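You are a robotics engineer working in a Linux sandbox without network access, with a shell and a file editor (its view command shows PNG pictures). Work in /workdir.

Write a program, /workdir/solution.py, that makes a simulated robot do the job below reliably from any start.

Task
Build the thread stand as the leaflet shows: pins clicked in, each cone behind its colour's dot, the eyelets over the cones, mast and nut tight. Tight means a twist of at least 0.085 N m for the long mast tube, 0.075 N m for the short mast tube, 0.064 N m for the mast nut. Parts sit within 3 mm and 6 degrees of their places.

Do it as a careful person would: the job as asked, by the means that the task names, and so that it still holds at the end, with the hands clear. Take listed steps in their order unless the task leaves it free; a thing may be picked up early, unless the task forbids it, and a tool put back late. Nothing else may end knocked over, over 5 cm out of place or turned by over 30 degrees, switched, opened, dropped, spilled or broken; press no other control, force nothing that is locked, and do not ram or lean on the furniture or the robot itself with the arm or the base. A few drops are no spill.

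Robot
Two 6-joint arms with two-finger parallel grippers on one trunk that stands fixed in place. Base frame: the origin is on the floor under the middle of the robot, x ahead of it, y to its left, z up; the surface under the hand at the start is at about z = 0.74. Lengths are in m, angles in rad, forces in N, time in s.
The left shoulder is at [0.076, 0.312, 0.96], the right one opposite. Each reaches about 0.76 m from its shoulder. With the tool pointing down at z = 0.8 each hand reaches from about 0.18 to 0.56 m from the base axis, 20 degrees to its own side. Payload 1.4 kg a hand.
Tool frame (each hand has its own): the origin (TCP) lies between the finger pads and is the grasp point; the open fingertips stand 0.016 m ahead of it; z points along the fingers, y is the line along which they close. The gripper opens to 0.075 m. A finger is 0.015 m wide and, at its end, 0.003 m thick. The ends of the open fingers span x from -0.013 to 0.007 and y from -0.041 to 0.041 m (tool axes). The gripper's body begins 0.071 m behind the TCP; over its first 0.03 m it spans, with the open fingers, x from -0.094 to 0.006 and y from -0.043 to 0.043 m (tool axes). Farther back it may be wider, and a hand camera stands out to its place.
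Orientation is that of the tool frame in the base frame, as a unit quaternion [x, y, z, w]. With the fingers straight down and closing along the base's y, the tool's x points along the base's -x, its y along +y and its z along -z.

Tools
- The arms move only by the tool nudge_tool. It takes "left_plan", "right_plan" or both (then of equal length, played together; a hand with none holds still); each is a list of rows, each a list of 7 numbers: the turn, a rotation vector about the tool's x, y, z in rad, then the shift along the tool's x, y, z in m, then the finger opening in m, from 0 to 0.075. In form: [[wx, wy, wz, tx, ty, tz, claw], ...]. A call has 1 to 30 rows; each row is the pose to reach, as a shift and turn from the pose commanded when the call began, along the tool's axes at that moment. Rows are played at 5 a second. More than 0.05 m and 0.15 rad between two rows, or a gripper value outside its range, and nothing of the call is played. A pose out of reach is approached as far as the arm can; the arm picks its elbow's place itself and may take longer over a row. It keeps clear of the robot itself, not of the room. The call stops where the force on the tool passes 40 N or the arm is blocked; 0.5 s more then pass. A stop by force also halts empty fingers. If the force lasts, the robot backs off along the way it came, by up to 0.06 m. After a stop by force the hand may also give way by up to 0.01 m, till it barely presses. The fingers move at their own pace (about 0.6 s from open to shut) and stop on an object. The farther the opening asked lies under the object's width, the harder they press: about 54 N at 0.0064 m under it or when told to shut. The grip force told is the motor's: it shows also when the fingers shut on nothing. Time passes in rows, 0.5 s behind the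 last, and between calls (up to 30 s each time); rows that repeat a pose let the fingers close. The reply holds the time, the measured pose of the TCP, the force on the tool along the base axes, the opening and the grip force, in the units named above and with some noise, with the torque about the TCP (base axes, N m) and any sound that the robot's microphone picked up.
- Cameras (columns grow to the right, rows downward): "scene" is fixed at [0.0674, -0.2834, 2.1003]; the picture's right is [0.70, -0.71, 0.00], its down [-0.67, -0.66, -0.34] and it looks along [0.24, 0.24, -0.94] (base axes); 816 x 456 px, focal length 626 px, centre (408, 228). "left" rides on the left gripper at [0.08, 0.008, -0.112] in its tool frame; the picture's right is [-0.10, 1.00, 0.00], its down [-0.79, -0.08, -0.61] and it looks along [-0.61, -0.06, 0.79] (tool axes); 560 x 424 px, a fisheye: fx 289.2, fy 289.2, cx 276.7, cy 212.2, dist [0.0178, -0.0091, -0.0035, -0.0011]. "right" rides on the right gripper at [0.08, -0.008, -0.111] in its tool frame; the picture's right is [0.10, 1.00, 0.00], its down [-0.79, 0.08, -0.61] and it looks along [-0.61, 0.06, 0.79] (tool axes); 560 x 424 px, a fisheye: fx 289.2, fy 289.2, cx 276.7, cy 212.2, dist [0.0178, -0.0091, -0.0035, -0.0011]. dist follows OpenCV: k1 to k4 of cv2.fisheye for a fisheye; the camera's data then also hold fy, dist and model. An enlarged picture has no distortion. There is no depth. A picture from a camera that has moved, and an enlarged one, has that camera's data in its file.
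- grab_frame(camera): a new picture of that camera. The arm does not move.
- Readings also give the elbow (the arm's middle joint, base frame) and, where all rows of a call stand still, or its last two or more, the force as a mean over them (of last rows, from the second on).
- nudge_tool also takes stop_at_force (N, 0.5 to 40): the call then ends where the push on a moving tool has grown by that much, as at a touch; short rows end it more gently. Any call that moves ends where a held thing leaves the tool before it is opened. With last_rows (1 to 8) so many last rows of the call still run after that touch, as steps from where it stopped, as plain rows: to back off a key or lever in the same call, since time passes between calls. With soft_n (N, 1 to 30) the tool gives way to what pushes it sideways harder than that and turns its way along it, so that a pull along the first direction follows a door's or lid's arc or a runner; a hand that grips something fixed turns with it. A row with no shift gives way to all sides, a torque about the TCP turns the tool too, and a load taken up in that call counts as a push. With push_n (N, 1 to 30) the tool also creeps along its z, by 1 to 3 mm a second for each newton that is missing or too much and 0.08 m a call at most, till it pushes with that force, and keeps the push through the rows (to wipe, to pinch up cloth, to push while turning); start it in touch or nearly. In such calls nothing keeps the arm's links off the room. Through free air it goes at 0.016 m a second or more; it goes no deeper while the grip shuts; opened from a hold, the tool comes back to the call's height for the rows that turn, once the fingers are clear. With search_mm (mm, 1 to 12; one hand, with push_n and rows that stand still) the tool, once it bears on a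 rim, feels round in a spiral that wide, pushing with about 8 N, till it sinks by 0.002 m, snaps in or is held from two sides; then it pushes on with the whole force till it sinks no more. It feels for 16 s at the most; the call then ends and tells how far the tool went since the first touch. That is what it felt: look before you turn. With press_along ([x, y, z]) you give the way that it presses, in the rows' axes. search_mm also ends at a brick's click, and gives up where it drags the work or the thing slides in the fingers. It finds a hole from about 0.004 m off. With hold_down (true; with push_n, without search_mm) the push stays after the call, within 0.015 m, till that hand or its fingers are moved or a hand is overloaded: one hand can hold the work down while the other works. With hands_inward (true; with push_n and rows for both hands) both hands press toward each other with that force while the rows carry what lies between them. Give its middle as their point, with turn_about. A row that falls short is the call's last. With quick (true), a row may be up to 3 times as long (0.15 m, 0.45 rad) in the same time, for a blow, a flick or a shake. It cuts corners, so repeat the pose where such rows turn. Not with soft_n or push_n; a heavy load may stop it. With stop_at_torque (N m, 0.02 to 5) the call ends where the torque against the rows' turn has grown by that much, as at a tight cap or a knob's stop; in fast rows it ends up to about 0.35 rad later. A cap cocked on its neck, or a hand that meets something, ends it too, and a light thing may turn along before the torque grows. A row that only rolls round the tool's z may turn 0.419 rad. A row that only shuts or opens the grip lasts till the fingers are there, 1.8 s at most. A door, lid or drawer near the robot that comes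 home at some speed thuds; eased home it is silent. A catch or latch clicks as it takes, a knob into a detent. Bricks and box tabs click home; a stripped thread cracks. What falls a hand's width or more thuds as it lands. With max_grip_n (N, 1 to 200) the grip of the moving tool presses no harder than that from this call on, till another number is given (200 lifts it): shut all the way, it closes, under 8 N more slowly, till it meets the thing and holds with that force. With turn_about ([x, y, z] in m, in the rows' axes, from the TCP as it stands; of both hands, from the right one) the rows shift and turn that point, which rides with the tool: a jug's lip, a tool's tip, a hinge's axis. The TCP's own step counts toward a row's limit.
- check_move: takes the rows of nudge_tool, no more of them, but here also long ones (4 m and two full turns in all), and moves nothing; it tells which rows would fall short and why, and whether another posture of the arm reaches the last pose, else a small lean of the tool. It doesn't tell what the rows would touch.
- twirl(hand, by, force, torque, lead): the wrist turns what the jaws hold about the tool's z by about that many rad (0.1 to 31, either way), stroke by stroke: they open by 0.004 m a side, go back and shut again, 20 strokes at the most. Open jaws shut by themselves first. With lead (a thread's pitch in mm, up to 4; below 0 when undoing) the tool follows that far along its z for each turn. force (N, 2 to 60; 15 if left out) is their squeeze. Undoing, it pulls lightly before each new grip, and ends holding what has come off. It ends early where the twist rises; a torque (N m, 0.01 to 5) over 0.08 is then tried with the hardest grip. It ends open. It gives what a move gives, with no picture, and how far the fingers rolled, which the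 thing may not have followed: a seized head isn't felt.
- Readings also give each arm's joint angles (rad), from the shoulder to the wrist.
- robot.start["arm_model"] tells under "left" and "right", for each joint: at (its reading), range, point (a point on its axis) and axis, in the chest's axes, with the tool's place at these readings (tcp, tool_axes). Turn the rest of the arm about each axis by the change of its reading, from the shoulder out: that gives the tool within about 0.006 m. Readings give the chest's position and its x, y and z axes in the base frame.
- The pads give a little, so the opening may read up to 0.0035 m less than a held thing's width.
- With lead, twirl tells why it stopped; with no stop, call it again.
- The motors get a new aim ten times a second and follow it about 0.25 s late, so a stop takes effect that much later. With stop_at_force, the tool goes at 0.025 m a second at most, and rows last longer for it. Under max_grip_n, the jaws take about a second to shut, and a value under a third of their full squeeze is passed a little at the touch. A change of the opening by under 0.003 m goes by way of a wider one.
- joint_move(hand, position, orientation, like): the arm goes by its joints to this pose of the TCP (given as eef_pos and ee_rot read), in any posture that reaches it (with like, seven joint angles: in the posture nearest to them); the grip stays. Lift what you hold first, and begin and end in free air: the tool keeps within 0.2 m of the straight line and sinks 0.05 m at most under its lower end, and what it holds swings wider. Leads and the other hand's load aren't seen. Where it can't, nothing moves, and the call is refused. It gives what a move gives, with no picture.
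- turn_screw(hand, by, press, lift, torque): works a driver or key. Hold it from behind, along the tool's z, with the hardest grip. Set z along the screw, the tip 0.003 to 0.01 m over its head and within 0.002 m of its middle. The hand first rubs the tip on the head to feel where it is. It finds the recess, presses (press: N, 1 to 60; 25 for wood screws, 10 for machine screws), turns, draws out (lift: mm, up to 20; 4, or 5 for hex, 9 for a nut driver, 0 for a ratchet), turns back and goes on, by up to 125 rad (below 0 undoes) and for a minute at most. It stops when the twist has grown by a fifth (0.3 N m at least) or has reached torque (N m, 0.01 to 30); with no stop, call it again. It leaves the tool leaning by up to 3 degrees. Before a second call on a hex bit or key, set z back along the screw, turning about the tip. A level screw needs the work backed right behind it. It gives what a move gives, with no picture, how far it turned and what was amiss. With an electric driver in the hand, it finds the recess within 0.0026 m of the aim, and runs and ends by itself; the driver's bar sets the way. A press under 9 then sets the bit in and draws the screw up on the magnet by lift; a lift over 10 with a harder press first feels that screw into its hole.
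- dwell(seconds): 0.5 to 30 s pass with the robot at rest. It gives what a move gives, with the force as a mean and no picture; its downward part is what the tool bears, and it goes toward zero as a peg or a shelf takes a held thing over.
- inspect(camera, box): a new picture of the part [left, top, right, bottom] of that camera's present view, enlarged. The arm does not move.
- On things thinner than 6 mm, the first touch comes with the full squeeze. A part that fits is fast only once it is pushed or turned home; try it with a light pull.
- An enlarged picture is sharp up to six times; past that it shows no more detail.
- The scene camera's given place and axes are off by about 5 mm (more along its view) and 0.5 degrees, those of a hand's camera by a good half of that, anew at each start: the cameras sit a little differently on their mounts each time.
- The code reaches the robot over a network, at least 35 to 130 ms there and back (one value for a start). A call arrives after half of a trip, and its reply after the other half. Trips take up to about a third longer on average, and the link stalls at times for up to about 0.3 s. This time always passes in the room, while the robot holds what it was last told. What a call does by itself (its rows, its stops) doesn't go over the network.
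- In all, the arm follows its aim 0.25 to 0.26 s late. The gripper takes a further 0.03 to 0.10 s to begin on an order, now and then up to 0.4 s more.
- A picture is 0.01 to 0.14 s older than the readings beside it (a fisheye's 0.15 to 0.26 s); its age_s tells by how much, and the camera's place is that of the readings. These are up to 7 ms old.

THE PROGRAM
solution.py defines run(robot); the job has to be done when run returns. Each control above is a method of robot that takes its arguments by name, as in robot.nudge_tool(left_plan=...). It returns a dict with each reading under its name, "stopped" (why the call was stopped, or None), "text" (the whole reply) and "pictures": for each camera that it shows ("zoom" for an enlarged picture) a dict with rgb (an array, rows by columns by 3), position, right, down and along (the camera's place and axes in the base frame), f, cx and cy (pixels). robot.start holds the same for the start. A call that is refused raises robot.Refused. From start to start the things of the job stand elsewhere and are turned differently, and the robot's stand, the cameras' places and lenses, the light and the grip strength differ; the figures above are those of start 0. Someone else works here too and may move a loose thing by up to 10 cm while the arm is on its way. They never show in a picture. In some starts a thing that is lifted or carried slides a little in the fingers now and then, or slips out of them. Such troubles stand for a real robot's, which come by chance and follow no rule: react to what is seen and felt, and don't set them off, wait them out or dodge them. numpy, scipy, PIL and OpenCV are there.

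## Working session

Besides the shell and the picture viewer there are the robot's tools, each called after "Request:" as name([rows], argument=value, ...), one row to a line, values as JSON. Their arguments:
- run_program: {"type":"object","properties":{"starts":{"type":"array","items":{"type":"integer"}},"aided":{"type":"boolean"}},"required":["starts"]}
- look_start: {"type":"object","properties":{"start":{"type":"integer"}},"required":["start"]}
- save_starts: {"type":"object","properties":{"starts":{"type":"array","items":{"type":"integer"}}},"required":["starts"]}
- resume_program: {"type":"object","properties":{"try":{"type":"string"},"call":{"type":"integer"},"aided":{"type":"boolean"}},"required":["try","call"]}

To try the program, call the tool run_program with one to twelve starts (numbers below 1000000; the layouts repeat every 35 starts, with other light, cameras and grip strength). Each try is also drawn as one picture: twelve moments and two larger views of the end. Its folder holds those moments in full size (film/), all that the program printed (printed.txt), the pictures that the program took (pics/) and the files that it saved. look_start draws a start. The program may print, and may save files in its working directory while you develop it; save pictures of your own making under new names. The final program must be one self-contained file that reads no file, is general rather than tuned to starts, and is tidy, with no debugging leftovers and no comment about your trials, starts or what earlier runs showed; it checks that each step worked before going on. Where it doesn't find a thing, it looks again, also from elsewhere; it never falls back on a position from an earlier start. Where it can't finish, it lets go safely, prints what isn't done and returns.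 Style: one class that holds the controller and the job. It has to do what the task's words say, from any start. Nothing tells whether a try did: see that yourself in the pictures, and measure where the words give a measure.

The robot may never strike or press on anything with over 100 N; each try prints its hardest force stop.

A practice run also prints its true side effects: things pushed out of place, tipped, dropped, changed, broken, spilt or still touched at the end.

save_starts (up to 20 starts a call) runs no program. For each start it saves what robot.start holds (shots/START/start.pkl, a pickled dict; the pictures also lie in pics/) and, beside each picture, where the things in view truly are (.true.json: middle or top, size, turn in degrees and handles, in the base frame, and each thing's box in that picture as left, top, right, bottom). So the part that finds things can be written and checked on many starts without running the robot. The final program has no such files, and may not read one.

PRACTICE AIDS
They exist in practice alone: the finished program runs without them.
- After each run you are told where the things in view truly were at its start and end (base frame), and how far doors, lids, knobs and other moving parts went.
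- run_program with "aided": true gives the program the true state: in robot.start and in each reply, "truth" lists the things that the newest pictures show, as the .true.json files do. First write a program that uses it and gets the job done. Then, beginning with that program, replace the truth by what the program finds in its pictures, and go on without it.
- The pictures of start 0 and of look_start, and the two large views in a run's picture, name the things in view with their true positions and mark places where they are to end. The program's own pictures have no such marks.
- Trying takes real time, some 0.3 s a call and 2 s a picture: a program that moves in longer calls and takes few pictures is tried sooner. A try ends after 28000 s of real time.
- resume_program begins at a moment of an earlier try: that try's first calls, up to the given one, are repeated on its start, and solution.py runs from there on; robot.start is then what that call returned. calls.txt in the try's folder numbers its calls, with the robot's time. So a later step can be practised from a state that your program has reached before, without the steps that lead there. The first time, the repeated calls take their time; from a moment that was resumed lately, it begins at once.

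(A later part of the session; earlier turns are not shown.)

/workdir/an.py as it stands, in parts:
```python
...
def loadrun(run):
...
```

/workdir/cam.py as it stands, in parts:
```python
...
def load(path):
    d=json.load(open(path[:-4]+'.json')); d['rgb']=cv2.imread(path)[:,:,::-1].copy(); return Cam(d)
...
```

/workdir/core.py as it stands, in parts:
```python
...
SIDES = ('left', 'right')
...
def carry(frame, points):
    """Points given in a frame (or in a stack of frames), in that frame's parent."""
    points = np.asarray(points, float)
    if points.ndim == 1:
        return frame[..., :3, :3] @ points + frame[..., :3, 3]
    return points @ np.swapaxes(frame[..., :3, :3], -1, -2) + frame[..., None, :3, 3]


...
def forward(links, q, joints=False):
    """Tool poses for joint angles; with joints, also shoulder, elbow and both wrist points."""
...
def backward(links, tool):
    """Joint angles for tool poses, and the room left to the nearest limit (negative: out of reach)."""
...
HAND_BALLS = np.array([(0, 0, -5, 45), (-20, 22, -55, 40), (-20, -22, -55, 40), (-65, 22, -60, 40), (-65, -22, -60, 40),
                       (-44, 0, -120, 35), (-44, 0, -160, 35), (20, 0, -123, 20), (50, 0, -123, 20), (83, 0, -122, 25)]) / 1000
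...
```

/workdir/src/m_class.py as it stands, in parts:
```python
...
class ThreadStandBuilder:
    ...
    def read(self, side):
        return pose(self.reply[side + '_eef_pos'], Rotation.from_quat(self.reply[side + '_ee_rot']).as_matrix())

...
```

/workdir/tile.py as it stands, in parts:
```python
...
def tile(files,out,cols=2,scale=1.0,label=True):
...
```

```bash
cd /workdir && cat src/m_class.py
```

```text
# ---------------------------------------------------------------- the controller and the job

class Unfinished(Exception):
    pass


def true_frames(arm, q, fit):
    """Where the tool and the camera truly are at these read joint angles, by a fit of the arm's errors."""
    tool = arm.root @ forward(arm.links, q + joint_errors(arm, q, fit))
    tool[..., :3, 3] += fit[6:9]
    return tool, tool @ pose(fit[9:12], spin(fit[12:15])) @ arm.eye


def joint_errors(arm, q, fit):
    """Fixed offsets, and sag that grows with each pitch joint's lever to the hand's weight."""
    tool, chain = forward(arm.links, q, joints=True)
    lever = (chain[..., 3:, :] + 0.06 * tool[..., None, :3, 2] - chain[..., :3, :])[..., :2]
    errors = np.zeros(np.shape(q)) + fit[:6]
    errors[..., 1:4] += fit[15:18] * (lever[..., 0] * np.cos(q[..., :1]) + lever[..., 1] * np.sin(q[..., :1]))
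    return errors


def link_balls(arm, q):
    """Points along the arm from the elbow to the wrist."""
    chain = carry(arm.root, forward(arm.links, q, joints=True)[1]) + arm.fit[6:9]
    mix = np.array([[0.5, 0.5, 0, 0], [0, 1, 0, 0], [0, 0.75, 0.25, 0], [0, 0.5, 0.5, 0], [0, 0.25, 0.75, 0], [0, 0, 1, 0], [0, 0, 0, 1]])
    return mix @ chain


LINK_RADIUS, FAR = 0.045, 0.03
FIT_SPREAD = np.r_[np.array([8, 1, 1, 3, 2, 2]) * DEG, [0.06] * 3, [0.0004] * 3, [0.35 * DEG] * 3, [0.02] * 3]


class ThreadStandBuilder:

    def __init__(self, robot):
        self.robot = robot
        self.reply = robot.start
        self.arms = {}
        for side in SIDES:
            model = robot.start['arm_model'][side]
            chest = pose(robot.start['chest position'], np.array(robot.start['chest axes']).T)
            tool = chest @ pose(model['tcp'], Rotation.from_matrix(np.array(model['tool_axes']).T).as_matrix())
            mount = inverse(tool) @ view_of(robot.start['pictures'][side]).told
            self.arms[side] = Record(links=links_of(robot.start, side), root=np.eye(4), fit=np.zeros(18), sightings=[],
                                     mount=mount, eye=mount, aim=tool, opening=OPEN, held=None)
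        self.parts = [Record(kind='stud', frame=pose(STUD))]

    # ------------------------------------------------------------ readings

    def call(self, name, **arguments):
        reply = getattr(self.robot, name)(**arguments)
        if 'left_eef_pos' in reply:
            self.reply = reply
        return reply

    def read(self, side):
        return pose(self.reply[side + '_eef_pos'], Rotation.from_quat(self.reply[side + '_ee_rot']).as_matrix())

    def gap(self, side):
        return self.reply[side + '_finger_gap']

    def to_true(self, side, read):
        arm = self.arms[side]
        return true_frames(arm, backward(arm.links, read)[0], arm.fit)[0]

    def joints_for(self, side, tool):
        """The joint angles to be read where the tool truly has these poses, and the room to their limits."""
        arm = self.arms[side]
        q, room = backward(arm.links, inverse(arm.root) @ shifted(tool, -arm.fit[6:9]))
        q = q - joint_errors(arm, q, arm.fit)
        return q, np.minimum(room, np.minimum(q - arm.links.limits[:, 0], arm.links.limits[:, 1] - q).min(axis=-1))

    def to_read(self, side, tool):
        return forward(self.arms[side].links, self.joints_for(side, tool)[0])

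    def tool(self, side):
        return self.to_true(side, self.read(side))

    def aim(self, side):
        return self.to_true(side, self.arms[side].aim)

    # ------------------------------------------------------------ moving

    def play(self, side, poses, opening=None, pace=1.0, **options):
        """Takes the tool through true poses, with one opening or one for each. True if nothing stopped it."""
        arm = self.arms[side]
        poses = np.reshape(poses, (-1, 4, 4))
        openings = np.broadcast_to(arm.opening if opening is None else opening, len(poses))
        rows, last = [], arm.aim
        for goal, width in zip(self.to_read(side, poses), openings):
            distance, angle = apart(last, goal)
            count = max(1, int(np.ceil(max(distance / 0.049, angle / 0.147) / pace)))
            rows += [(step, width) for step in between(last, goal, np.arange(1, count + 1) / count)]
            last = goal
        while rows:
            steps = inverse(arm.aim) @ np.array([step for step, _ in rows[:30]])
            turns = spin_of(steps[:, :3, :3])
            count = int(np.argmax(np.r_[np.linalg.norm(turns, axis=1), 9] > 2.8))
            plan = np.c_[turns, steps[:, :3, 3], [width for _, width in rows[:30]]][:count]
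            reply = self.call('nudge_tool', **{side + '_plan': plan.tolist()}, **options)
            (arm.aim, arm.opening), rows = rows[count - 1], rows[count:]
            if reply['stopped']:
                arm.aim = self.read(side)
                return False
        return True

    def jump(self, side, read):
        self.call('joint_move', hand=side, position=read[:3, 3].tolist(),
                  orientation=Rotation.from_matrix(read[:3, :3]).as_quat().tolist())
        self.arms[side].aim = read

    def settle(self, side, tool, within=0.0004, tries=4):
        """Goes to a pose and makes up for what the soft joints leave over."""
        aim = tool
        for _ in range(tries):
            if not self.play(side, [aim, aim]):
                return False
            reached = self.tool(side)
            miss = tool[:3, 3] - reached[:3, 3]
            if np.linalg.norm(miss) < within:
                break
            aim = shifted(aim, 0.8 * miss)
        return True

    # ------------------------------------------------------------ planning

    def surroundings(self, side, skip=()):
        """What a hand has to keep clear of: balls, and big solids."""
        arm, other = self.arms[side], self.arms[OTHER[side]]
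        clouds = [BENCH.cloud] + [carry(self.frame_of(part), SHAPES[part.kind].cloud) for part in self.parts
                                  if part is not arm.held and not any(part is one for one in skip)]
        balls = [np.pad(np.vstack(clouds), ((0, 0), (0, 1))),
                 np.c_[carry(self.aim(OTHER[side]), HAND_BALLS[:, :3]), HAND_BALLS[:, 3] + 0.015],
                 np.pad(link_balls(other, backward(other.links, other.aim)[0]), ((0, 0), (0, 1)), constant_values=LINK_RADIUS + 0.02)]
        trunk = solids_at(faces_of(block((-300, 135), (-450, 450), (0, 880))[0]), shifted(arm.root, arm.fit[6:9]))
        return Record(balls=np.vstack(balls), solids=np.vstack([GROUND, [trunk]]))

    def frame_of(self, part):
        for side, arm in self.arms.items():
            if arm.held is part:
                return self.tool(side) @ part.grip
        return part.frame

    def clearance(self, side, tools, gap, around, load=None):
        """How near the arm comes to anything at each of these poses, up to FAR. load is (kind, pose in the tool)."""
        solids, corners = gripper(gap).solids, gripper(gap).corners
        if load:
            solids = np.vstack([solids, solids_at(SHAPES[load[0]].solids, load[1])])
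            corners = np.vstack([corners, carry(load[1], SHAPES[load[0]].cloud[::3])])
        centres, radii = around.balls[:, :3], around.balls[:, 3]
        low, high = corners.min(axis=0) - FAR, corners.max(axis=0) + FAR
        elbows = link_balls(self.arms[side], self.joints_for(side, tools)[0])
        coarse = around.balls[(radii > 0) | (np.arange(len(radii)) % 9 == 0)]
        rooms = []
        for tool, links in zip(tools, elbows):
            local = (centres - tool[:3, 3]) @ tool[:3, :3]
            near = (np.abs(local - (low + high) / 2) < (high - low) / 2 + radii[:, None]).all(axis=1)
            rooms.append(min((outside(solids, local[near]) - radii[near]).min(initial=FAR),
                             outside(around.solids, carry(tool, corners)).min(),
                             (cdist(links, coarse[:, :3]) - coarse[:, 3]).min() - LINK_RADIUS))
        return np.array(rooms)

    def travel(self, side, goal, opening=None):
        """Takes the hand through free air to a pose, round whatever is in the way."""
        arm = self.arms[side]
        distance, angle = apart(arm.aim, self.read(side))
        if distance > 0.006 or angle > 1.5 * DEG:
            arm.aim = self.read(side)
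        around, load = self.surroundings(side), arm.held and (arm.held.kind, arm.held.grip)
        gap = max(self.gap(side), opening or 0)
        ends = np.array([self.aim(side), goal])
        first, last = backward(arm.links, arm.aim)[0], self.joints_for(side, goal)[0]
        tight = self.clearance(side, ends, gap, around, load) - 0.002

        def poses(q):
            return true_frames(arm, q, arm.fit)[0]

        def leg(a, b, step):
            distance, angle = apart(*poses(np.array([a, b])))
            count = int(max(distance / 0.045, angle / 0.135, np.abs(b - a).max() / 0.16) / step) + 1
            return poses(np.linspace(a, b, count + 1)[1:])

        def free(a, b):
            tools = leg(a, b, 0.35)
            away = np.linalg.norm(tools[:, None, :3, 3] - ends[:, :3, 3], axis=2)
            needed = np.minimum((tight + 0.2 * away).min(axis=1), 0.022)
            return all((self.clearance(side, tools[k::5], gap, around, load) >= needed[k::5]).all() for k in range(min(5, len(tools))))

        def vias(end, count):
            random = np.random.default_rng(1)
            shifts = np.outer([0.03, 0.06, 0.1, 0.15], UP), np.outer([-0.04, -0.08, -0.13], end[:3, 2])
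            tools = [shifted(end, np.vstack(shifts))]
            if count:
                places = end[:3, 3] + random.normal([-0.05, 0, 0.1], [0.07, 0.1, 0.06], (count, 3))
                tools.append(pose(places, spin(random.normal(0, 0.4, (count, 3))) @ end[:3, :3]))
            q, room = self.joints_for(side, np.vstack(tools))
            return list(q[room > 0.02])

        for count in (0, 30, 150):
            outs, ins = [first] + vias(ends[0], count), [last] + vias(ends[1], count)
            known = {}
            ways = sorted(itertools.product(range(len(outs)), range(len(ins))), key=lambda way: sum(
                np.abs(b - a).max() + 0.1 * np.any(a != b) for a, b in itertools.pairwise([first, outs[way[0]], ins[way[1]], last])))
            for i, j in ways:
                legs = ((('out', i), first, outs[i]), (('in', j), ins[j], last), ((i, j), outs[i], ins[j]))
                legs = [(key, a, b) for key, a, b in legs if np.any(a != b)]
                if all(known[key] if key in known else known.setdefault(key, free(a, b)) for key, a, b in legs):
                    rows = [tool for _, a, b in legs for tool in (*leg(a, b, 1), poses(b))]
                    return self.play(side, rows or [goal], opening)
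                if len(known) > 400:
                    break
        raise Unfinished('found no free way for the %s hand' % side)

    # ------------------------------------------------------------ looking

    def place_view(self, view):
        arm = self.arms[view.side]
        view.tool, view.pose = true_frames(arm, view.q, arm.fit)
        return view

    def take(self, side, box=None):
        if box is None:
            view = view_of(self.call('grab_frame', camera=side)['pictures'][side])
        else:
            view = view_of(self.call('inspect', camera=side, box=[int(round(v)) for v in box])['pictures']['zoom'])
        arm = self.arms[side]
        view.side, view.gap = side, self.gap(side)
        view.q = backward(arm.links, view.told @ inverse(arm.mount))[0]
        if box is None:
            arm.lens = view
        return self.place_view(view)

    def zoom(self, side, points, margin=12):
        """An enlarged picture that shows these points."""
        arm = self.arms[side]
        camera = true_frames(arm, backward(arm.links, self.read(side))[0], arm.fit)[1]
        pixels = to_pixels(arm.lens, carry(inverse(camera), np.reshape(points, (-1, 3))))
        size = np.array(arm.lens.rgb.shape[1::-1])
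        low = np.clip(pixels.min(axis=0) - margin, 0, size - 30)
        return self.take(side, [*low, *np.clip(pixels.max(axis=0) + margin, low + 30, size)])

    def find_fingertips(self, view):
        """Learns from a picture of the open fingers how the camera really sits on the hand."""
        arm = self.arms[view.side]
        fit = fit_shape(FINGERTIPS, np.eye(4), [(Record(**{**vars(view), 'pose': arm.mount}), [])], slides(0.003, 0.003, 0.003))
        arm.eye = inverse(fit.frame) @ arm.mount
        return fit

    def screens(self, view, skip=()):
        """The solids that may hide something from a view."""
        other = OTHER[view.side]
        return np.vstack([solids_at(gripper(view.gap).solids[:7], view.tool), solids_at(gripper(self.gap(other)).solids, self.tool(other))]
                         + [solids_at(SHAPES[part.kind].solids, self.frame_of(part)) for part in self.parts
                            if not any(part is one for one in skip)])

    def viewpoint(self, side, points, skip=(), across=None, dips=(20, 32, 45), unlike=()):
        """Takes a hand to where its camera has a free sight of some points.
        With across (a camera's place) it looks crosswise to that; unlike lists places not to look from."""
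        arm, middle = self.arms[side], np.mean(points, axis=0)
        heading, dip, reach = (grid.ravel() for grid in np.meshgrid(np.arange(-150, 151, 15) * DEG, np.array(dips) * DEG, [0.21, 0.26, 0.33]))
        eyes = middle - reach[:, None] * leaning(heading, np.pi / 2 - dip)[:, :, 2]
        turns = leaning(heading, np.pi / 2 - dip - 18 * DEG)
        tools = np.concatenate([[self.aim(side)], pose(eyes - turns @ arm.eye[:3, 3], turns)])
        cameras = tools @ arm.eye
        sights = middle - cameras[:, :3, 3]
        q, room = self.joints_for(side, tools)
        cost = 3 * np.linalg.norm(sights, axis=1) + 0.1 * np.abs(q - q[0]).max(axis=1) + 0.3 * (np.arange(len(q)) > 0)
        if across is not None:
            cost += 2 * (unit(sights[:, :2]) @ unit((middle - across)[:2])) ** 2
        for place in unlike:
            cost += 2 * (np.linalg.norm(cameras[:, :3, 3] - place, axis=1) < 0.07)
        around = self.surroundings(side)
        for k in np.argsort(cost):
            view = Record(**{**vars(arm.lens), 'pose': cameras[k], 'tool': tools[k], 'gap': self.gap(side)})
            if (room[k] > 0.04 and in_picture(view, project(view, points), 30).all()
                    and not blocked(self.screens(view, skip), cameras[k, :3, 3], points, 0.004).any()
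                    and self.clearance(side, tools[k:k + 1], view.gap, around)[0] > 0.02):
                return k == 0 or self.travel(side, tools[k])
        return False

    def anchor(self, view, part=None):
        """Corrects a view's pose, and the arm's errors with it, by a part that stands fast or by the plate's marks."""
        if part is None:
            free = ~blocked(self.screens(view), view.pose[:3, 3], MARKS + 0.001 * UP, 0.002).any(axis=1)
            marks, pixels = measure_marks(view, np.flatnonzero(free))
            points = MARKS[marks]
        else:
            shape = SHAPES[part.kind]
            screens = self.screens(view, [part])
            sight = unit(carry(part.frame, shape.height * UP) - view.pose[:3, 3])
            level = unit(np.cross(sight, UP))
            fit = fit_shape(shape, part.frame, [(view, screens)], [[*0.002 * way, 0, 0, 0] for way in (level, np.cross(sight, level))])
            print('   anchor', view.side, part.kind, np.round((fit.frame[:3, 3] - part.frame[:3, 3]) * 1000, 1), round(fit.share, 2), round(fit.seen))
            points = carry(part.frame, [shape.height * UP] if fit.share > 0.4 else np.zeros((0, 3)))
            pixels = project(view, carry(fit.frame, [shape.height * UP]))
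        if len(points):
            self.add_sighting(view, points, pixels)
        return len(points) > 0

    def add_sighting(self, view, points, pixels):
        """Fits the arm's errors anew, leaning most on these latest points of known place."""
        arm = self.arms[view.side]
        arm.sightings.append(Record(q=view.q, points=points, rays=local_rays(view, pixels)))
        self.refit(view.side)
        self.place_view(view)
        left_over = np.cross(rays(view, pixels), unit(points - view.pose[:3, 3])).mean(axis=0)
        view.pose[:3, :3] = spin(left_over) @ view.pose[:3, :3]

    def refit(self, side):
        arm = self.arms[side]
        q = np.array([s.q for s in arm.sightings])
        owner = np.concatenate([[k] * len(s.points) for k, s in enumerate(arm.sightings)])
        points, seen = (np.vstack([getattr(s, name) for s in arm.sightings]) for name in ('points', 'rays'))
        spread = np.where(owner == len(q) - 1, 0.0005, 0.002)[:, None]

        def misses(scaled):
            cameras = true_frames(arm, q, scaled * FIT_SPREAD)[1][owner]
            due = unit(np.einsum('nij,ni->nj', cameras[:, :3, :3], points - cameras[:, :3, 3]))
            return np.r_[((due - seen) / spread).ravel(), scaled]

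        arm.fit = least_squares(misses, arm.fit / FIT_SPREAD, max_nfev=8).x * FIT_SPREAD

    # ------------------------------------------------------------ handling

    def line_up(self, side, mouth, target):
        """Measures with both cameras how the held part stands to the mouth that it is to enter."""
        part, other = self.arms[side].held, OTHER[side]
        shape = SHAPES[part.kind]
        points = np.array([mouth, carry(self.frame_of(part), 0.004 * UP)])
        eye = (self.tool(side) @ self.arms[side].eye)[:3, 3]
        both = self.viewpoint(other, points, [part, target], across=eye)
        shown = [*points, mouth - 0.02 * UP, carry(self.frame_of(part), min(shape.height, 0.05) * UP)]
        if target is None:
            shown.append(mouth - [0.036, 0, 0])
        views = [self.zoom(hand, shown, 25) for hand in (side, other)[:1 + both]]
        views = [view for view in views if self.anchor(view, target)]
        before = self.frame_of(part)
        fit = fit_shape(shape, before, [(view, self.screens(view, [part])) for view in views],
                        slides(0.002, 0.002, 0.0015) + tilts(1.5 * DEG, 1.5 * DEG))
        part.grip = inverse(self.tool(side)) @ fit.frame
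        print('   line_up', len(views), np.round((fit.frame[:3, 3] - before[:3, 3]) * 1000, 1), 'at', np.round(fit.frame[:3, 3] * 1000, 1),
              'axis', np.round(fit.frame[:2, 2] / DEG, 1), round(fit.share, 2), round(fit.seen))
        return fit

    def upright(self, frame, place):
        """A part's frame set upright at a place, turned as little as that needs."""
        axis = np.cross(frame[:3, 2], UP)
        return pose(place, spin(unit(axis) * np.arctan2(np.linalg.norm(axis), frame[2, 2])) @ frame[:3, :3])

    def lower(self, side, place, heights, **options):
        """Lowers the held part's foot along the vertical through a place, making up for the drift of the soft joints."""
        part = self.arms[side].held
        frame, drift = self.upright(self.frame_of(part), place), np.zeros(3)
        drift[:2] = (self.aim(side) @ part.grip - self.frame_of(part))[:2, 3]
        for height in heights:
            self.play(side, [shifted(frame, drift + height * UP) @ inverse(part.grip)] * 2, **options)
            miss = self.frame_of(part)[:3, 3] - place
            print('   lower', round(height * 1000, 1), np.round(miss * 1000, 1), self.reply[side + '_force'], self.reply['stopped'] or '')
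            drift[:2] -= 0.6 * miss[:2]
        return miss
```

```bash
cd /workdir && cat dev.py exp.py solution.py an.py tab.py k1.py v1.py v2.py tile.py; ls runs; ls runs/016_start4 | head -30; tail -30 runs/016_start4/out.txt; tail -25 runs/016_start4/calls.txt | cut -c1-300
```

```text
import pickle,time,sys,traceback
import numpy as np
from core import *
np.set_printoptions(precision=4,suppress=True,linewidth=200)
KIND={'cone holder':'holder','overlock cone':'cone','thread guide arm':'arm','spool pin':'pin','long mast tube':'long tube','short mast tube':'short tube','mast nut':'nut'}
def mm(v): return np.round(np.asarray(v)*1000,1)
def true_frame(t,O):
    k=KIND[t['name']]; S=SHAPES[k]
    if 'foot_top_z' in t and False: pass
    c=np.array(t['centre'])-O
    return pose(c-[0,0,S.height/2])
def logged(cls):
    class Dev(cls):
        def __init__(s,robot,resume=None):
            s.log=[]; s.shots=[]; s.calls=0; s.truth=[]
            if resume:
                s.__dict__.update(pickle.load(open('/workdir/runs/'+resume+'.pkl','rb'))); s.robot=robot
                if 'left_eef_pos' in robot.start: s.reply=robot.start
            else: super().__init__(robot); s.start0={k:v for k,v in robot.start.items()}
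        def call(s,name,**a):
            r=super().call(name,**a); s.calls+=1; s.log.append((name,a,{k:v for k,v in r.items() if k!='pictures'}))
            if r.get('truth'): s.truth=r['truth']
            return r
        def take(s,side,box=None):
            v=super().take(side,box); v.n=s.calls; v.truth=s.truth; s.shots.append(v); return v
        def checkpoint(s,name):
            pickle.dump({k:v for k,v in s.__dict__.items() if k not in('robot','log','shots')},open(name+'.pkl','wb')); print('CHECKPOINT',name,'call',s.calls,'t',s.reply['t'])
        def dump(s):
            out=[]
            for v in s.shots:
                d=dict(v.__dict__); d['rgb']=d['rgb'].astype(np.uint8); out.append(d)
            pickle.dump(dict(start=s.start0,log=s.log,views=out,parts=s.parts,arms={k:{a:b for a,b in v.__dict__.items() if a!='lens'} for k,v in s.arms.items()}),open('log.pkl','wb'))
    return Dev
from dev import *
import json
def gaze(b,side,cam,target):
    d=unit(np.array(target)-cam); dep=np.arcsin(-d[2]); lean=np.pi/2-dep-18*DEG
    R=leaning(np.arctan2(d[1],d[0]),lean)
    return pose(np.array(cam)-R@b.arms[side].mount[:3,3],R)
def calibrate(b,start):
    for side,sg in (('left',1),('right',-1)): b.jump(side,pose([0.28,0.42*sg,0.99],leaning(0.3*sg,0.2)))
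    for side,sg in (('left',1),('right',-1)):
        b.jump(side,pose([0.34,0.08*sg,0.99],leaning(-0.3*sg,0.15)))
        v=b.take(side); b.find_fingertips(v); v.pose=v.told; P=plate_in(v,0.769)
        b.arms[side].root=inverse(P); b.place_view(v); i,p=match_marks(v); b.add_sighting(v,MARKS[i],p)
        for cam in [(-0.14,0.0,0.2),(-0.05,0.2,0.25),(-0.22,-0.1,0.2),(-0.16,0.2,0.2)]:
            T=gaze(b,side,np.array(cam)*[1,sg,1],[0,0,0])
            if b.joints_for(side,T)[1]<0.02: print('skip',cam); continue
            b.play(side,[T,T]); v=b.take(side); i,p=match_marks(v)
            if i: b.add_sighting(v,MARKS[i],p)
        print(side,np.degrees(b.arms[side].fit[:6]),mm(b.arms[side].fit[6:12]),mm(b.arms[side].eye[:3,3]-b.arms[side].mount[:3,3]))
        b.jump(side,pose([0.28,0.42*sg,0.99],leaning(0.3*sg,0.2)))
    import os; os.chdir('/workdir') if False else None
    import cam
    T=cam.truth(start); lt=[t for t in T if t['name']=='long mast tube'][0]
    b.O=np.array([lt['centre'][0]-0.045,lt['centre'][1]+0.18,0.769])
    b.parts+=[Record(kind=KIND[t['name']],frame=true_frame(t,b.O)) for t in T if t['name'] in KIND]
def tr(b,kind,near=None):
    c=[t for t in b.truth if KIND.get(t['name'])==kind]
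    if not c: return None
    t=min(c,key=lambda t:np.linalg.norm(np.array(t['centre'])-b.O-near)) if near is not None else c[0]
    return mm(np.array(t['centre'])-b.O-[0,0,SHAPES[kind].height/2]),t['yaw'],t['tilt']
def st(b,side,tag=''):
    r=b.reply; print(tag,'t',r['t'],'tool',mm(b.tool(side)[:3,3]),'aim',mm(b.aim(side)[:3,3]),'F',r[side+'_force'],'T',r[side+'_wrist_torque'],'gap',mm(b.gap(side)),r[side+'_finger_force'],r['stopped'] or '')
def extra(b):
    print('   >>',' | '.join(l for l in b.reply['text'].split('\n') if not l.startswith(('left_','right_','chest','t:')))[:500])
def part(b,kind,near=(0,0,0)): return min([p for p in b.parts if p.kind==kind],key=lambda p:np.linalg.norm(p.frame[:3,3]-near))
def pick(b,side,p,h,hd,ln,op,lift=0.03,grip=200,deep=0.0):
    G=p.frame@pose([0,0,h],leaning(hd*DEG,ln*DEG))@pose([0,0,-deep])
    pre=G@pose([0,0,-0.05])
    print('clear',mm(b.clearance(side,between(pre,G,[0,.5,1]),op,b.surroundings(side,[p]))),b.joints_for(side,G)[1])
    b.travel(side,pre,op); b.take(side); b.settle(side,G); st(b,side,'at grasp')
    A=b.aim(side); b.play(side,[A]*3,0.0,max_grip_n=grip); st(b,side,'shut'); extra(b)
    p.grip=inverse(b.tool(side))@p.frame; b.arms[side].held=p
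    b.play(side,between(A,shifted(A,[0,0,lift]),[.1,.3,.6,1,1])); st(b,side,'lifted'); extra(b); b.take(side)
    F=b.frame_of(p); print('model',mm(F[:3,3]),'truth',tr(b,p.kind,F[:3,3]))
def down_in_tool(b,s): return (b.aim(s)[:3,:3].T@-UP).tolist()
def search(b,s,push,mm_,n=3):
    arm=b.arms[s]
    r=b.call('nudge_tool',**{s+'_plan':[[0,0,0,0,0,0,arm.opening]]*n},push_n=push,search_mm=mm_,press_along=down_in_tool(b,s))
    arm.aim=b.read(s); st(b,s,'search'); extra(b)
def stroke(b,s,C,z,h0,h1,lean,grip,op,look=True,kind='long tube'):
    T=lambda h:pose([C[0],C[1],z],leaning(h*DEG,lean*DEG))
    n=int(abs(h1-h0)/8)+1
    b.play(s,[T(h0)]*2,0.0,max_grip_n=grip); g=b.reply[s+'_finger_force']
    b.play(s,[T(h) for h in np.linspace(h0,h1,n+1)[1:]]); st(b,s,'grip %.0f turned'%g)
    if 'sound' in b.reply['text'] or 'crack' in b.reply['text']: extra(b)
    ts=[]
    for _ in range(2): b.play(s,[T(h1)]); ts.append(b.reply[s+'_wrist_torque'][2])
    if look: b.take(s); print('   Tz',ts,'truth',tr(b,kind))
    b.play(s,[T(h1)]*2+[T(h) for h in np.linspace(h1,h0,n+1)[1:]],op)

def park(b,s): sg=1 if s=='left' else -1; b.travel(s,b.to_true(s,pose([0.28,0.42*sg,0.99],leaning(0.3*sg,0.2))))
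def let_go(b,s,op,back=0.05):
    p=b.arms[s].held; p.frame=b.frame_of(p); b.arms[s].held=None; A=b.aim(s); T=b.tool(s)
    b.play(s,[T,T],op); b.play(s,between(T,T@pose([0,0,-back]),[.3,.6,1]))
def strokes(b,s,C,z,h0,h1,lean,grip,op,kind,n,tq=0.12,deep=0.0,also=None):
    T=lambda h:pose([C[0],C[1],z],leaning(h*DEG,lean*DEG))@pose([0,0,-deep])
    head=lambda:np.degrees(np.arctan2(*b.aim(s)[[0,1],1]*[-1,1]))
    stops=0
    for k in range(n):
        h=head(); m=int(abs(h1-h)/8)+1
        ok=b.play(s,[T(x) for x in np.linspace(h,h1,m+1)[1:]],stop_at_torque=tq); st(b,s,'turned %.0f'%(h-head()))
        if not ok: extra(b); stops+=1
        b.play(s,[b.aim(s)]*2,op)
        if not ok: st(b,s,'   opened')
        if k%3==2 or not ok: b.take(s); print('   truth',tr(b,kind),tr(b,also) if also else '')
        if stops>=2: break
        h=head(); m=int(abs(h0-h)/8)+1
        b.play(s,[T(x) for x in np.linspace(h,h0,m+1)[1:]]+[T(h0)]); b.play(s,[T(h0)],0.0,max_grip_n=grip)
import sys; sys.path.insert(0,'/workdir')
from exp import *
def put(b,s,p,mouth,target,yaw,hs):
    T=pose(mouth+[0,0,0.008],about(2,yaw*DEG))@inverse(p.grip); b.travel(s,shifted(T,[0,0,0.015])); b.play(s,[T,T])
    b.line_up(s,mouth,target); print('truth',tr(b,p.kind))
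    b.lower(s,mouth,hs); b.take(s); print('truth',tr(b,p.kind))
def run(robot):
    b=logged(ThreadStandBuilder)(robot)
    f=open('out.txt','w'); sys.stdout=f
    try:
        calibrate(b,4)
        s='right'; p=part(b,'long tube'); pick(b,s,p,0.100,40,35,0.04,lift=0.03)
        put(b,s,p,STUD+[0,0,0.014],b.parts[0],20,[0.005,0.002,-0.002,-0.006,-0.010,-0.012]); park(b,'left')
        strokes(b,s,STUD,0.1,90,-45,40,32,0.03,'long tube',14)
        b.arms[s].held=None; p.frame=pose(STUD); b.play(s,[b.aim(s)@pose([0,0,-0.06])])
        q=part(b,'short tube'); pick(b,s,q,0.068,60,40,0.036,lift=0.03)
        put(b,s,q,STUD+[0,0,0.127],p,0,[0.005,0.002,-0.002,-0.006,-0.010]); park(b,'left')
        strokes(b,s,STUD,0.183,90,-35,45,32,0.028,'short tube',14)
        b.arms[s].held=None; q.frame=pose(STUD+[0,0,0.115]); b.play(s,[b.aim(s)@pose([0,0,-0.06])]); park(b,s)
        b.checkpoint('mast')
        s='left'; a=part(b,'arm'); a.frame=pose([-0.097,0,-0.010]); pick(b,s,a,0.011,-90,45,0.036,lift=0.03,deep=0.008)
        put(b,s,a,STUD+[0,0,0.219],q,0,[0.005,0.002,-0.002,-0.006,-0.012,-0.018,-0.023,-0.027])
        let_go(b,s,0.036); b.take(s); print('truth',tr(b,'arm')); b.zoom('right',[STUD+[0,0,0.18],STUD+[0,0,0.22]],20)
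        b.checkpoint('arm_on')
        n=part(b,'nut'); pick(b,s,n,0.011,-60,45,0.044,lift=0.025,deep=0.008)
        put(b,s,n,STUD+[0,0,0.219],q,70,[0.005,0.002,-0.001,-0.003,-0.005,-0.007,-0.009]); park(b,'right')
        b.checkpoint('nut_on')
    finally: b.dump(); f.close(); sys.stdout=sys.__stdout__
import sys; sys.path.insert(0,'/workdir')
from core import *
import core,pickle
from tile import tile
np.set_printoptions(precision=3,suppress=True,linewidth=200)
def loadrun(run):
    D=pickle.load(open(f'/workdir/runs/{run}/log.pkl','rb'))
    b=ThreadStandBuilder(Record(start=D['start']))
    for s in SIDES: b.arms[s].__dict__.update(D['arms'][s])
    V=[]
    for d in D['views']:
        v=Record(**d); v.rgb=v.rgb.astype(np.float32); V.append(v)
        if v.bend is not None: b.arms[v.side].lens=v
    return b,V,D['log']
def bgr(a): return np.clip(a,0,255).astype(np.uint8)[:,:,::-1].copy()
def sideview(v,origin,ex,ey,xr,yr,res,grid=0.01,gain=1):
    xs=np.arange(xr[0],xr[1],res); ys=np.arange(yr[1],yr[0],-res)
    P=np.array(origin)+xs[None,:,None]*np.array(ex)+ys[:,None,None]*np.array(ey)
    im=bgr(255*(np.maximum(sample(v.rgb,project(v,P)),0)/255)**(1/gain))
    ov=im.copy()
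    for k in range(int(np.ceil(xr[0]/grid)),int(xr[1]/grid)+1):
        x=int(round((k*grid-xr[0])/res)); cv2.line(ov,(x,0),(x,len(ys)),(0,255,255) if k else (0,0,255),1); cv2.putText(im,'%d'%round(k*grid*1000),(x+1,10),0,0.33,(255,0,255),1);cv2.putText(ov,'%d'%round(k*grid*1000),(x+1,10),0,0.33,(255,0,255),1)
    for k in range(int(np.ceil(yr[0]/grid)),int(yr[1]/grid)+1):
        y=int(round((yr[1]-k*grid)/res)); cv2.line(ov,(0,y),(len(xs),y),(0,255,255) if k else (0,0,255),1); cv2.putText(im,'%d'%round(k*grid*1000),(1,y-1),0,0.33,(255,0,255),1);cv2.putText(ov,'%d'%round(k*grid*1000),(1,y-1),0,0.33,(255,0,255),1)
    return cv2.addWeighted(im,0.7,ov,0.3,0)
def plot(series,w=280,h=200,title=''):
    im=np.full((h,w,3),255,np.uint8); lo=min(np.min(s) for s in series); hi=max(np.max(s) for s in series)+1e-9
    Y=lambda v:h-8-(np.asarray(v)-lo)/(hi-lo)*(h-24)
    cv2.line(im,(0,int(Y(0))),(w,int(Y(0))),(200,200,200),1)
    for s,c in zip(series,[(0,0,0),(0,0,255),(255,0,0),(0,160,0),(200,0,200),(0,160,200)]):
        P=np.c_[np.linspace(4,w-4,len(s)),Y(s)]; cv2.polylines(im,[np.rint(P*16).astype(np.int32)],False,c,1,cv2.LINE_AA,4)
    cv2.putText(im,'%s %.3g..%.3g'%(title,lo,hi),(3,12),0,0.4,(0,0,0),1); return im
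import json,pickle,glob
import numpy as np
for s in range(35):
    things={}
    for c in ['scene','left','right']:
        for t in json.load(open(f'shots/{s}/pics/000_{c}.true.json'))['things']:
            things[(t['name'],tuple(t['centre']))]=t
    st=pickle.load(open(f'shots/{s}/start.pkl','rb'))
    p=st['pictures']['scene']
    print('==',s,'cam',p['position'],p['f'],p['rgb'].shape,'L',st['left_eef_pos'],'R',st['right_eef_pos'],'chest',st['chest position'])
    by={}
    for (n,c),t in things.items(): by.setdefault(n,[]).append((c,t['yaw'],t['tilt']))
    for n in sorted(by): print('   ',n,' '.join(f'({c[0]:.3f},{c[1]:.3f},{c[2]:.3f};{y:.0f},{ti})' for c,y,ti in by[n]))
from an import *
import cam
st=pickle.load(open('shots/0/start.pkl','rb')); b=ThreadStandBuilder(Record(start=st))
O=sorted({tuple((cam.origin(s)[:2]+[0.005,0]).round(3)) for s in range(35)}); 
from collections import Counter
print(Counter(tuple((cam.origin(s)[:2]+[0.005,0]).round(3).tolist()) for s in range(35)))
print(np.degrees(b.arms['left'].links.limits))
H=np.arange(-180,181,5)*DEG
def rng(side,p,lean,m=4):
    q,r=backward(b.arms[side].links,pose(p,leaning(H,lean*DEG))); ok=r>m*DEG
    best=(0,0,0);i=0
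    while i<len(H):
        j=i
        while j<len(H) and ok[j]: j+=1
        if j-i>best[0]: best=(j-i,H[i]/DEG,H[j-1]/DEG)
        i=j+1
    return '%4d..%4d'%(round(best[1]),round(best[2])) if best[0] else '    --    '
for o in [(0.505,-0.13),(0.505,-0.03),(0.505,0.07),(0.405,-0.13),(0.405,-0.03),(0.355,0.0)]:
  for z in (0.10,0.15,0.216):
    print(o,z,' | '.join(' '.join(rng(s,[o[0]+0.045,o[1],0.769+z],l) for l in (15,30,45,60,75)) for s in SIDES))
from an import *
import sys
def overlay(v,items,gain=0.8):
    im=bgr(255*(v.rgb/255)**gain)
    for kind,F in items:
        ln=outline(SHAPES[kind],F,v,[])
        for q in ln.pixels: cv2.circle(im,tuple(np.rint(q*16).astype(int)),12,(0,0,255),-1,cv2.LINE_AA,4)
    return im
if __name__=='__main__':
    b,V,L=loadrun('013_start0'); ims=[overlay(v,[('long tube',pose(STUD)),('short tube',pose([.0425,-.0048,.1339],spin([-1.5*DEG,.6*DEG,0])))]) for v in V if v.bend is None]
    b,V,L=loadrun('014_start0'); ims+=[overlay(v,[('pin',pose([.0005,.0956,.0144],spin([.9*DEG,-.9*DEG,0])))]) for v in V if v.bend is None]
    ims.append(cv2.resize(bgr(V[-1].rgb[:200,180:380]),(560,560),interpolation=cv2.INTER_CUBIC))
    tile(ims,'/tmp/t1.png',3,1)
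    print(set(l for n,a,r in L for l in r['text'].split('\n') if not l.startswith(('left','right','chest','t:','truth')) and len(l)<200))
from an import *
def side(v,o,xr,yr,res,grid=0.005):
    d=unit((np.array(o)-v.pose[:3,3])*[1,1,0]); print('dip',np.degrees(np.arctan2((v.pose[:3,3]-o)[2],np.linalg.norm((v.pose[:3,3]-o)[:2]))))
    return sideview(v,o,np.cross(d,UP),UP,xr,yr,res,grid,1.2)
if __name__=='__main__':
    b,V,L=loadrun('014_start0'); Z=[v for v in V if v.bend is None]
    print([(i,r['t']) for i,(n,a,r) in enumerate(L) if 'snap' in r['text']],[k for n,a,r in L if 'snap' in r['text'] for k in r if 'left' not in k and 'right' not in k])
    ims=[side(v,[.0005,.0956,.0115],(-0.02,0.02),(-0.012,0.04),0.0001) for v in Z]
    b,V,L=loadrun('007_start4'); Z=[v for v in V if v.bend is None]
    ims.append(side(Z[0],[.005,.18,-.0145],(-0.02,0.02),(-0.012,0.04),0.0001))
    ims.append(side(Z[0],[.005,.18,-.0145],(-0.02,0.02),(0.06,0.112),0.0001))
    tile(ims,'/tmp/t1.png',4,1)
import sys,cv2,numpy as np
def tile(files,out,cols=2,scale=1.0,label=True):
    ims=[]
    for f in files:
        im=cv2.imread(f) if isinstance(f,str) else f
        if scale!=1: im=cv2.resize(im,None,fx=scale,fy=scale,interpolation=cv2.INTER_AREA if scale<1 else cv2.INTER_CUBIC)
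        if label and isinstance(f,str): cv2.putText(im,f.split('/')[-1][:-4],(3,14),0,0.5,(0,0,255),1)
        ims.append(im)
    h=max(i.shape[0] for i in ims); w=max(i.shape[1] for i in ims)
    rows=(len(ims)+cols-1)//cols
    o=np.zeros((rows*h,cols*w,3),np.uint8)
    for k,i in enumerate(ims): o[k//cols*h:k//cols*h+i.shape[0],k%cols*w:k%cols*w+i.shape[1]]=i
    cv2.imwrite(out,o)
if __name__=='__main__':
    tile(sys.argv[4:],sys.argv[1],int(sys.argv[2]),float(sys.argv[3]))
002_start1
004_start10
005_start0
006_start12
006_start20
006_start4
007_start4
008_start0
009_start0
010_start0
011_start0
011_start4
012_start0
013_start0
014_start0
015_start0
016_start4
arm_on.pkl
calls.txt
film
film.png
log.pkl
mast.pkl
nut_on.pkl
out.txt
pics
printed.txt
solution.py
   lower 5.0 [1.8 1.1 7.8] [-1.4, 0.4, -0.5] 
   lower 2.0 [0.1 1.4 3.9] [1.0, 0.1, 1.0] 
   lower -2.0 [ 0.6  1.2 -0.1] [1.0, -1.2, -0.1] 
   lower -6.0 [ 1.2 -0.9 -2.2] [-2.0, 1.1, 1.2] 
   lower -12.0 [ 0.5 -2.5 -3.5] [1.3, 1.7, 8.8] 
   lower -18.0 [  1.8  -2.6 -11.7] [1.7, -1.0, 1.2] 
   lower -23.0 [  2.8  -1.5 -19.2] [4.2, -3.5, -0.5] 
   lower -27.0 [  2.1  -1.8 -22.5] [3.6, -2.4, 1.7] 
truth (array([ 24.,   1., 197.]), -91.0, 3)
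truth (array([ 24.,   0., 195.]), -91.0, 0)
CHECKPOINT arm_on call 182 t 324.1
clear [ 8.1  3.9 -2.6] 0.7638722523654851
at grasp t 334.4 tool [ 66.3 294.9   3.4] aim [ 45.1 301.1 -14.5] F [3.5, 1.0, 10.5] T [0.07, 0.52, 0.01] gap 43.5 0.0 
shut t 335.8 tool [ 60.9 295.5  -0.5] aim [ 45.1 301.1 -14.5] F [1.5, -1.0, 7.9] T [-0.05, -0.02, 0.02] gap 22.9 51.9 
   >> left joints allow a turn about the tool's z of: [0.873, -3.316]
lifted t 337.3 tool [ 45.9 297.2  13.6] aim [ 45.1 301.1  10.5] F [0.2, 0.1, -2.0] T [-0.01, -0.03, -0.02] gap 22.9 51.9 
   >> left joints allow a turn about the tool's z of: [0.873, -3.316]
model [ 45.9 294.2  -4. ] truth (array([ 41., 294.,  -6.]), -170.0, 4)
   anchor left short tube [ 0.7 -1.8  1.7] 0.41 21
   line_up 1 [-0.   2.  -2.6] at [ 50.7  16.1 231.6] axis [2.2 0.8] 0.79 29
truth (array([ 47.,  16., 233.]), -102.0, 3)
   lower 5.0 [ 5.7 16.1 12.6] [-2.8, 1.2, -1.3] 
   lower 2.0 [ 5.7 16.  12.7] [-1.1, 3.3, -1.9] 
   lower -1.0 [ 5.7 16.  12.7] [-1.4, 2.8, -0.2] 
   lower -3.0 [ 5.7 16.  12.7] [-2.7, 1.3, -1.4] 
   lower -5.0 [ 5.8 16.  12.7] [-1.6, 2.9, -0.7] 
   lower -7.0 [ 5.8 16.  12.7] [-2.0, 1.6, -1.3] 
   lower -9.0 [ 5.8 16.  12.7] [-1.4, 1.3, -1.0] 
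truth (array([ 47.,  16., 233.]), -102.0, 3)
CHECKPOINT nut_on call 203 t 352.5
179 323.0 s nudge_tool
180 324.1 s nudge_tool
181 324.1 s grab_frame
182 324.2 s inspect
183 330.2 s nudge_tool
184 330.2 s grab_frame
185 331.6 s nudge_tool
186 332.5 s nudge_tool
187 333.5 s nudge_tool
188 334.4 s nudge_tool
189 335.8 s nudge_tool
190 337.3 s nudge_tool
191 337.4 s grab_frame
192 342.0 s nudge_tool
193 342.7 s nudge_tool
194 342.8 s inspect
195 343.7 s nudge_tool
196 344.4 s nudge_tool
197 345.2 s nudge_tool
198 345.9 s nudge_tool
199 346.7 s nudge_tool
200 347.4 s nudge_tool
201 348.1 s nudge_tool
202 348.2 s grab_frame
203 352.5 s nudge_tool
```

```bash
cd /workdir && cat > /tmp/q.py <<'E'
import sys; sys.path.insert(0,'/workdir')
from an import *
b,V,L=loadrun('016_start4')
for i in (191,192,194,195,200):
    n,a,r=L[i]; print(i+1,n); 
    if n=='nudge_tool':
        for k,v in a.items(): print(k,np.array(v)[-2:] if 'plan' in k else v)
    print(r['text'][:1400].split('truth')[0]); print()
E
python3 /tmp/q.py
```

```text
192 nudge_tool
left_plan [[-0.911  0.034 -0.796 -0.361 -0.137  0.002  0.   ]
 [-0.911  0.034 -0.796 -0.361 -0.137  0.002  0.   ]]
t: 342.0
left_eef_pos: [0.4504, -0.0117, 1.0217]
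left_ee_rot: [-0.043, 0.921, 0.065, 0.381]
left_force: [-2.8, 3.1, -1.9]
left_wrist_torque: [-0.03, -0.01, -0.06]
left_finger_gap: 0.0228
left_finger_force: 51.4
left_joint angles: [0.833, 0.632, 0.0, 0.93, 1.11, 2.236, 0.759]
left_elbow: [0.1794, 0.1704, 1.1721]
left hand out of reach, approached as far as the arm can: row 18 (row 18: the arm would meet the other arm; short by 0.017 m and 0.052 rad)
right_eef_pos: [0.4131, -0.1327, 1.0777]
right_ee_rot: [-0.536, 0.721, 0.285, 0.335]
right_force: [0.1, 0.1, 0.2]
right_wrist_torque: [0.01, 0.03, -0.02]
right_finger_gap: 0.0276
right_finger_force: 0.0
right_joint angles: [0.194, 0.147, 0.0, 1.429, 1.08, 0.766, -0.874]
right_elbow: [0.1204, -0.2891, 1.2197]
left joints allow a turn about the tool's z of: [0.0, -1.222]
chest position: [0.0001, 0.0002, 0.9601]
chest axes: [[1.0, 0.0, 0.0], [0.0, 1.0, 0.0], [0.0, 0.0, 1.0]]

193 nudge_tool
left_plan [[ 0.    -0.    -0.     0.011 -0.002  0.01   0.   ]
 [ 0.    -0.    -0.     0.011 -0.002  0.01   0.   ]]
t: 342.7
left_eef_pos: [0.4503, -0.0118, 1.0218]
left_ee_rot: [-0.043, 0.921, 0.065, 0.382]
left_force: [-1.8, 3.2, -2.4]
left_wrist_torque: [-0.03, -0.04, -0.01]
left_finger_gap: 0.0228
left_finger_force: 51.8
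left_joint angles: [0.833, 0.632, 0.0, 0.93, 1.11, 2.236, 0.759]
left_elbow: [0.1794, 0.1704, 1.1721]
left hand out of reach, approached as far as the arm can: row 1 (row 1: the arm would meet the other arm; short by 0.015 m and 0.0 rad)
right_eef_pos: [0.4131, -0.1327, 1.0777]
right_ee_rot: [-0.536, 0.721, 0.285, 0.335]
right_force: [1.1, 0.7, 0.2]
right_wrist_torque: [0.04, 0.0, -0.01]
right_finger_gap: 0.0276
right_finger_force: 0.0
right_joint angles: [0.194, 0.147, 0.0, 1.429, 1.08, 0.766, -0.874]
right_elbow: [0.1204, -0.2891, 1.2197]
left joints allow a turn about the tool's z of: [0.0, -1.222]
chest position: [0.0001, 0.0002, 0.9601]
chest axes: [[1.0, 0.0, 0.0], [0.0, 1.0, 0.0], [0.0, 0.0, 1.0]]

195 nudge_tool
left_plan [[ 0.009  0.001  0.018  0.003 -0.015 -0.007  0.   ]
 [ 0.009  0.001  0.018  0.003 -0.015 -0.007  0.   ]]
t: 343.7
left_eef_pos: [0.4503, -0.0118, 1.0218]
left_ee_rot: [-0.043, 0.921, 0.064, 0.382]
left_force: [-2.8, 1.2, -1.3]
left_wrist_torque: [0.0, 0.01, 0.0]
left_finger_gap: 0.0228
left_finger_force: 51.7
left_joint angles: [0.833, 0.632, 0.0, 0.93, 1.11, 2.236, 0.759]
left_elbow: [0.1794, 0.1704, 1.1721]
left hand out of reach, approached as far as the arm can: row 1 (row 1: the arm would meet the other arm; short by 0.016 m and 0.017 rad)
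right_eef_pos: [0.4131, -0.1327, 1.0777]
right_ee_rot: [-0.536, 0.721, 0.285, 0.335]
right_force: [0.9, 0.3, -0.1]
right_wrist_torque: [-0.04, 0.04, 0.04]
right_finger_gap: 0.0276
right_finger_force: 0.0
right_joint angles: [0.194, 0.147, 0.0, 1.429, 1.08, 0.766, -0.874]
right_elbow: [0.1204, -0.2891, 1.2197]
left joints allow a turn about the tool's z of: [0.0, -1.222]
chest position: [0.0001, 0.0002, 0.9601]
chest axes: [[1.0, 0.0, 0.0], [0.0, 1.0, 0.0], [0.0, 0.0, 1.0]]

196 nudge_tool
left_plan [[-0.     0.     0.     0.004 -0.009 -0.002  0.   ]
 [-0.     0.     0.     0.004 -0.009 -0.002  0.   ]]
t: 344.4
left_eef_pos: [0.4503, -0.0119, 1.0219]
left_ee_rot: [-0.043, 0.921, 0.064, 0.382]
left_force: [-1.1, 3.3, -1.9]
left_wrist_torque: [-0.02, -0.01, -0.02]
left_finger_gap: 0.0228
left_finger_force: 52.0
left_joint angles: [0.833, 0.632, 0.0, 0.93, 1.11, 2.236, 0.759]
left_elbow: [0.1794, 0.1704, 1.1721]
left hand out of reach, approached as far as the arm can: row 1 (row 1: the arm would meet the other arm; short by 0.011 m and 0.0 rad)
right_eef_pos: [0.4131, -0.1327, 1.0777]
right_ee_rot: [-0.536, 0.721, 0.285, 0.335]
right_force: [-0.1, 0.2, 0.3]
right_wrist_torque: [-0.02, -0.02, -0.03]
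right_finger_gap: 0.0276
right_finger_force: 0.1
right_joint angles: [0.194, 0.147, 0.0, 1.429, 1.08, 0.766, -0.874]
right_elbow: [0.1204, -0.2891, 1.2197]
left joints allow a turn about the tool's z of: [0.0, -1.222]
chest position: [0.0001, 0.0002, 0.9601]
chest axes: [[1.0, 0.0, 0.0], [0.0, 1.0, 0.0], [0.0, 0.0, 1.0]]

201 nudge_tool
left_plan [[-0.     0.     0.     0.008 -0.005 -0.002  0.   ]
 [-0.     0.     0.     0.008 -0.005 -0.002  0.   ]]
t: 348.1
left_eef_pos: [0.4504, -0.0119, 1.0219]
left_ee_rot: [-0.043, 0.921, 0.064, 0.382]
left_force: [-1.4, 1.3, -1.0]
left_wrist_torque: [-0.03, 0.03, -0.02]
left_finger_gap: 0.0228
left_finger_force: 52.4
left_joint angles: [0.833, 0.632, 0.0, 0.929, 1.11, 2.236, 0.759]
left_elbow: [0.1794, 0.1704, 1.1721]
left hand out of reach, approached as far as the arm can: row 1 (row 1: the arm would meet the other arm; short by 0.009 m and 0.0 rad)
right_eef_pos: [0.4131, -0.1327, 1.0778]
right_ee_rot: [-0.536, 0.721, 0.285, 0.335]
right_force: [-0.1, -1.0, 0.5]
right_wrist_torque: [-0.03, 0.02, -0.01]
right_finger_gap: 0.0276
right_finger_force: 0.0
right_joint angles: [0.194, 0.147, 0.0, 1.429, 1.08, 0.766, -0.874]
right_elbow: [0.1204, -0.2891, 1.2197]
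left joints allow a turn about the tool's z of: [0.0, -1.222]
chest position: [0.0001, 0.0002, 0.9601]
chest axes: [[1.0, 0.0, 0.0], [0.0, 1.0, 0.0], [0.0, 0.0, 1.0]]
```

```bash
cd /workdir && cat > /tmp/q.py <<'E'
import sys; sys.path.insert(0,'/workdir')
from an import *
import json,collections
b,V,L=loadrun('016_start4')
b.reply=L[191][2]
for s in SIDES:
    b.arms[s].aim=b.read(s)
P={}
for s in SIDES:
    T=b.read(s); q=backward(b.arms[s].links,T)[0]; ch=forward(b.arms[s].links,q,True)[1]
    P[s]=(carry(T,HAND_BALLS[:,:3]),ch); print(s,ch,T[:3,3])
d=cdist(P['left'][0],P['right'][0])-HAND_BALLS[:,3][:,None]-HAND_BALLS[:,3]; print(d.min(),np.unravel_index(d.argmin(),d.shape))
print(cdist(np.vstack([P['left'][1],b.read('left')[:3,3]]),np.vstack([P['right'][1],b.read('right')[:3,3]])))
C=collections.Counter()
for s in range(35):
    names=set()
    for c in ['scene','left','right']:
        for t in json.load(open(f'shots/{s}/pics/000_{c}.true.json'))['things']: names.add(t['name'])
    C.update(names)
print(C)
print(np.degrees(b.arms['left'].links.limits),b.arms['left'].links)
E
python3 /tmp/q.py; python3 -c "
from tile import tile
tile([f'shots/{s}/pics/000_scene.png' for s in range(0,35,3)],'/tmp/t1.png',3,0.62,False)"
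```

```text
left [[ 0.074  0.285  0.96 ]
 [ 0.179  0.17   1.173]
 [ 0.343 -0.011  1.235]
 [ 0.366 -0.036  1.169]] [ 0.45  -0.012  1.022]
right [[ 0.08  -0.296  0.96 ]
 [ 0.118 -0.289  1.221]
 [ 0.359 -0.242  1.28 ]
 [ 0.393 -0.235  1.214]] [ 0.413 -0.133  1.078]
0.012143776311424166 (np.int64(2), np.int64(0))
[[0.581 0.632 0.679 0.661 0.551]
 [0.522 0.465 0.462 0.46  0.394]
 [0.476 0.358 0.235 0.231 0.211]
 [0.44  0.358 0.234 0.206 0.142]
 [0.471 0.476 0.358 0.301 0.138]]
Counter({'short mast tube': 35, 'mast nut': 35, 'overlock cone': 35, 'spool pin': 35, 'cone holder': 35, 'long mast tube': 35, 'thread guide arm': 35})
[[-173.  148.]
 [ -88.  118.]
 [   2.  175.]
 [ -88.   88.]
 [ -88.   88.]
 [-118.  118.]] namespace(foot=array([0.06, 0.3 , 0.96]), shoulder=np.float64(0.020041178080388203), upper=array([-0.   , -0.   ,  0.264]), fore=array([-0.06 ,  0.   ,  0.245]), neck=array([ 0.   , -0.   ,  0.074]), hand=array([ 0.044, -0.   ,  0.166]), limits=array([[-3.019,  2.583],
       [-1.536,  2.059],
       [ 0.035,  3.054],
       [-1.536,  1.536],
       [-1.536,  1.536],
       [-2.059,  2.059]]))
```

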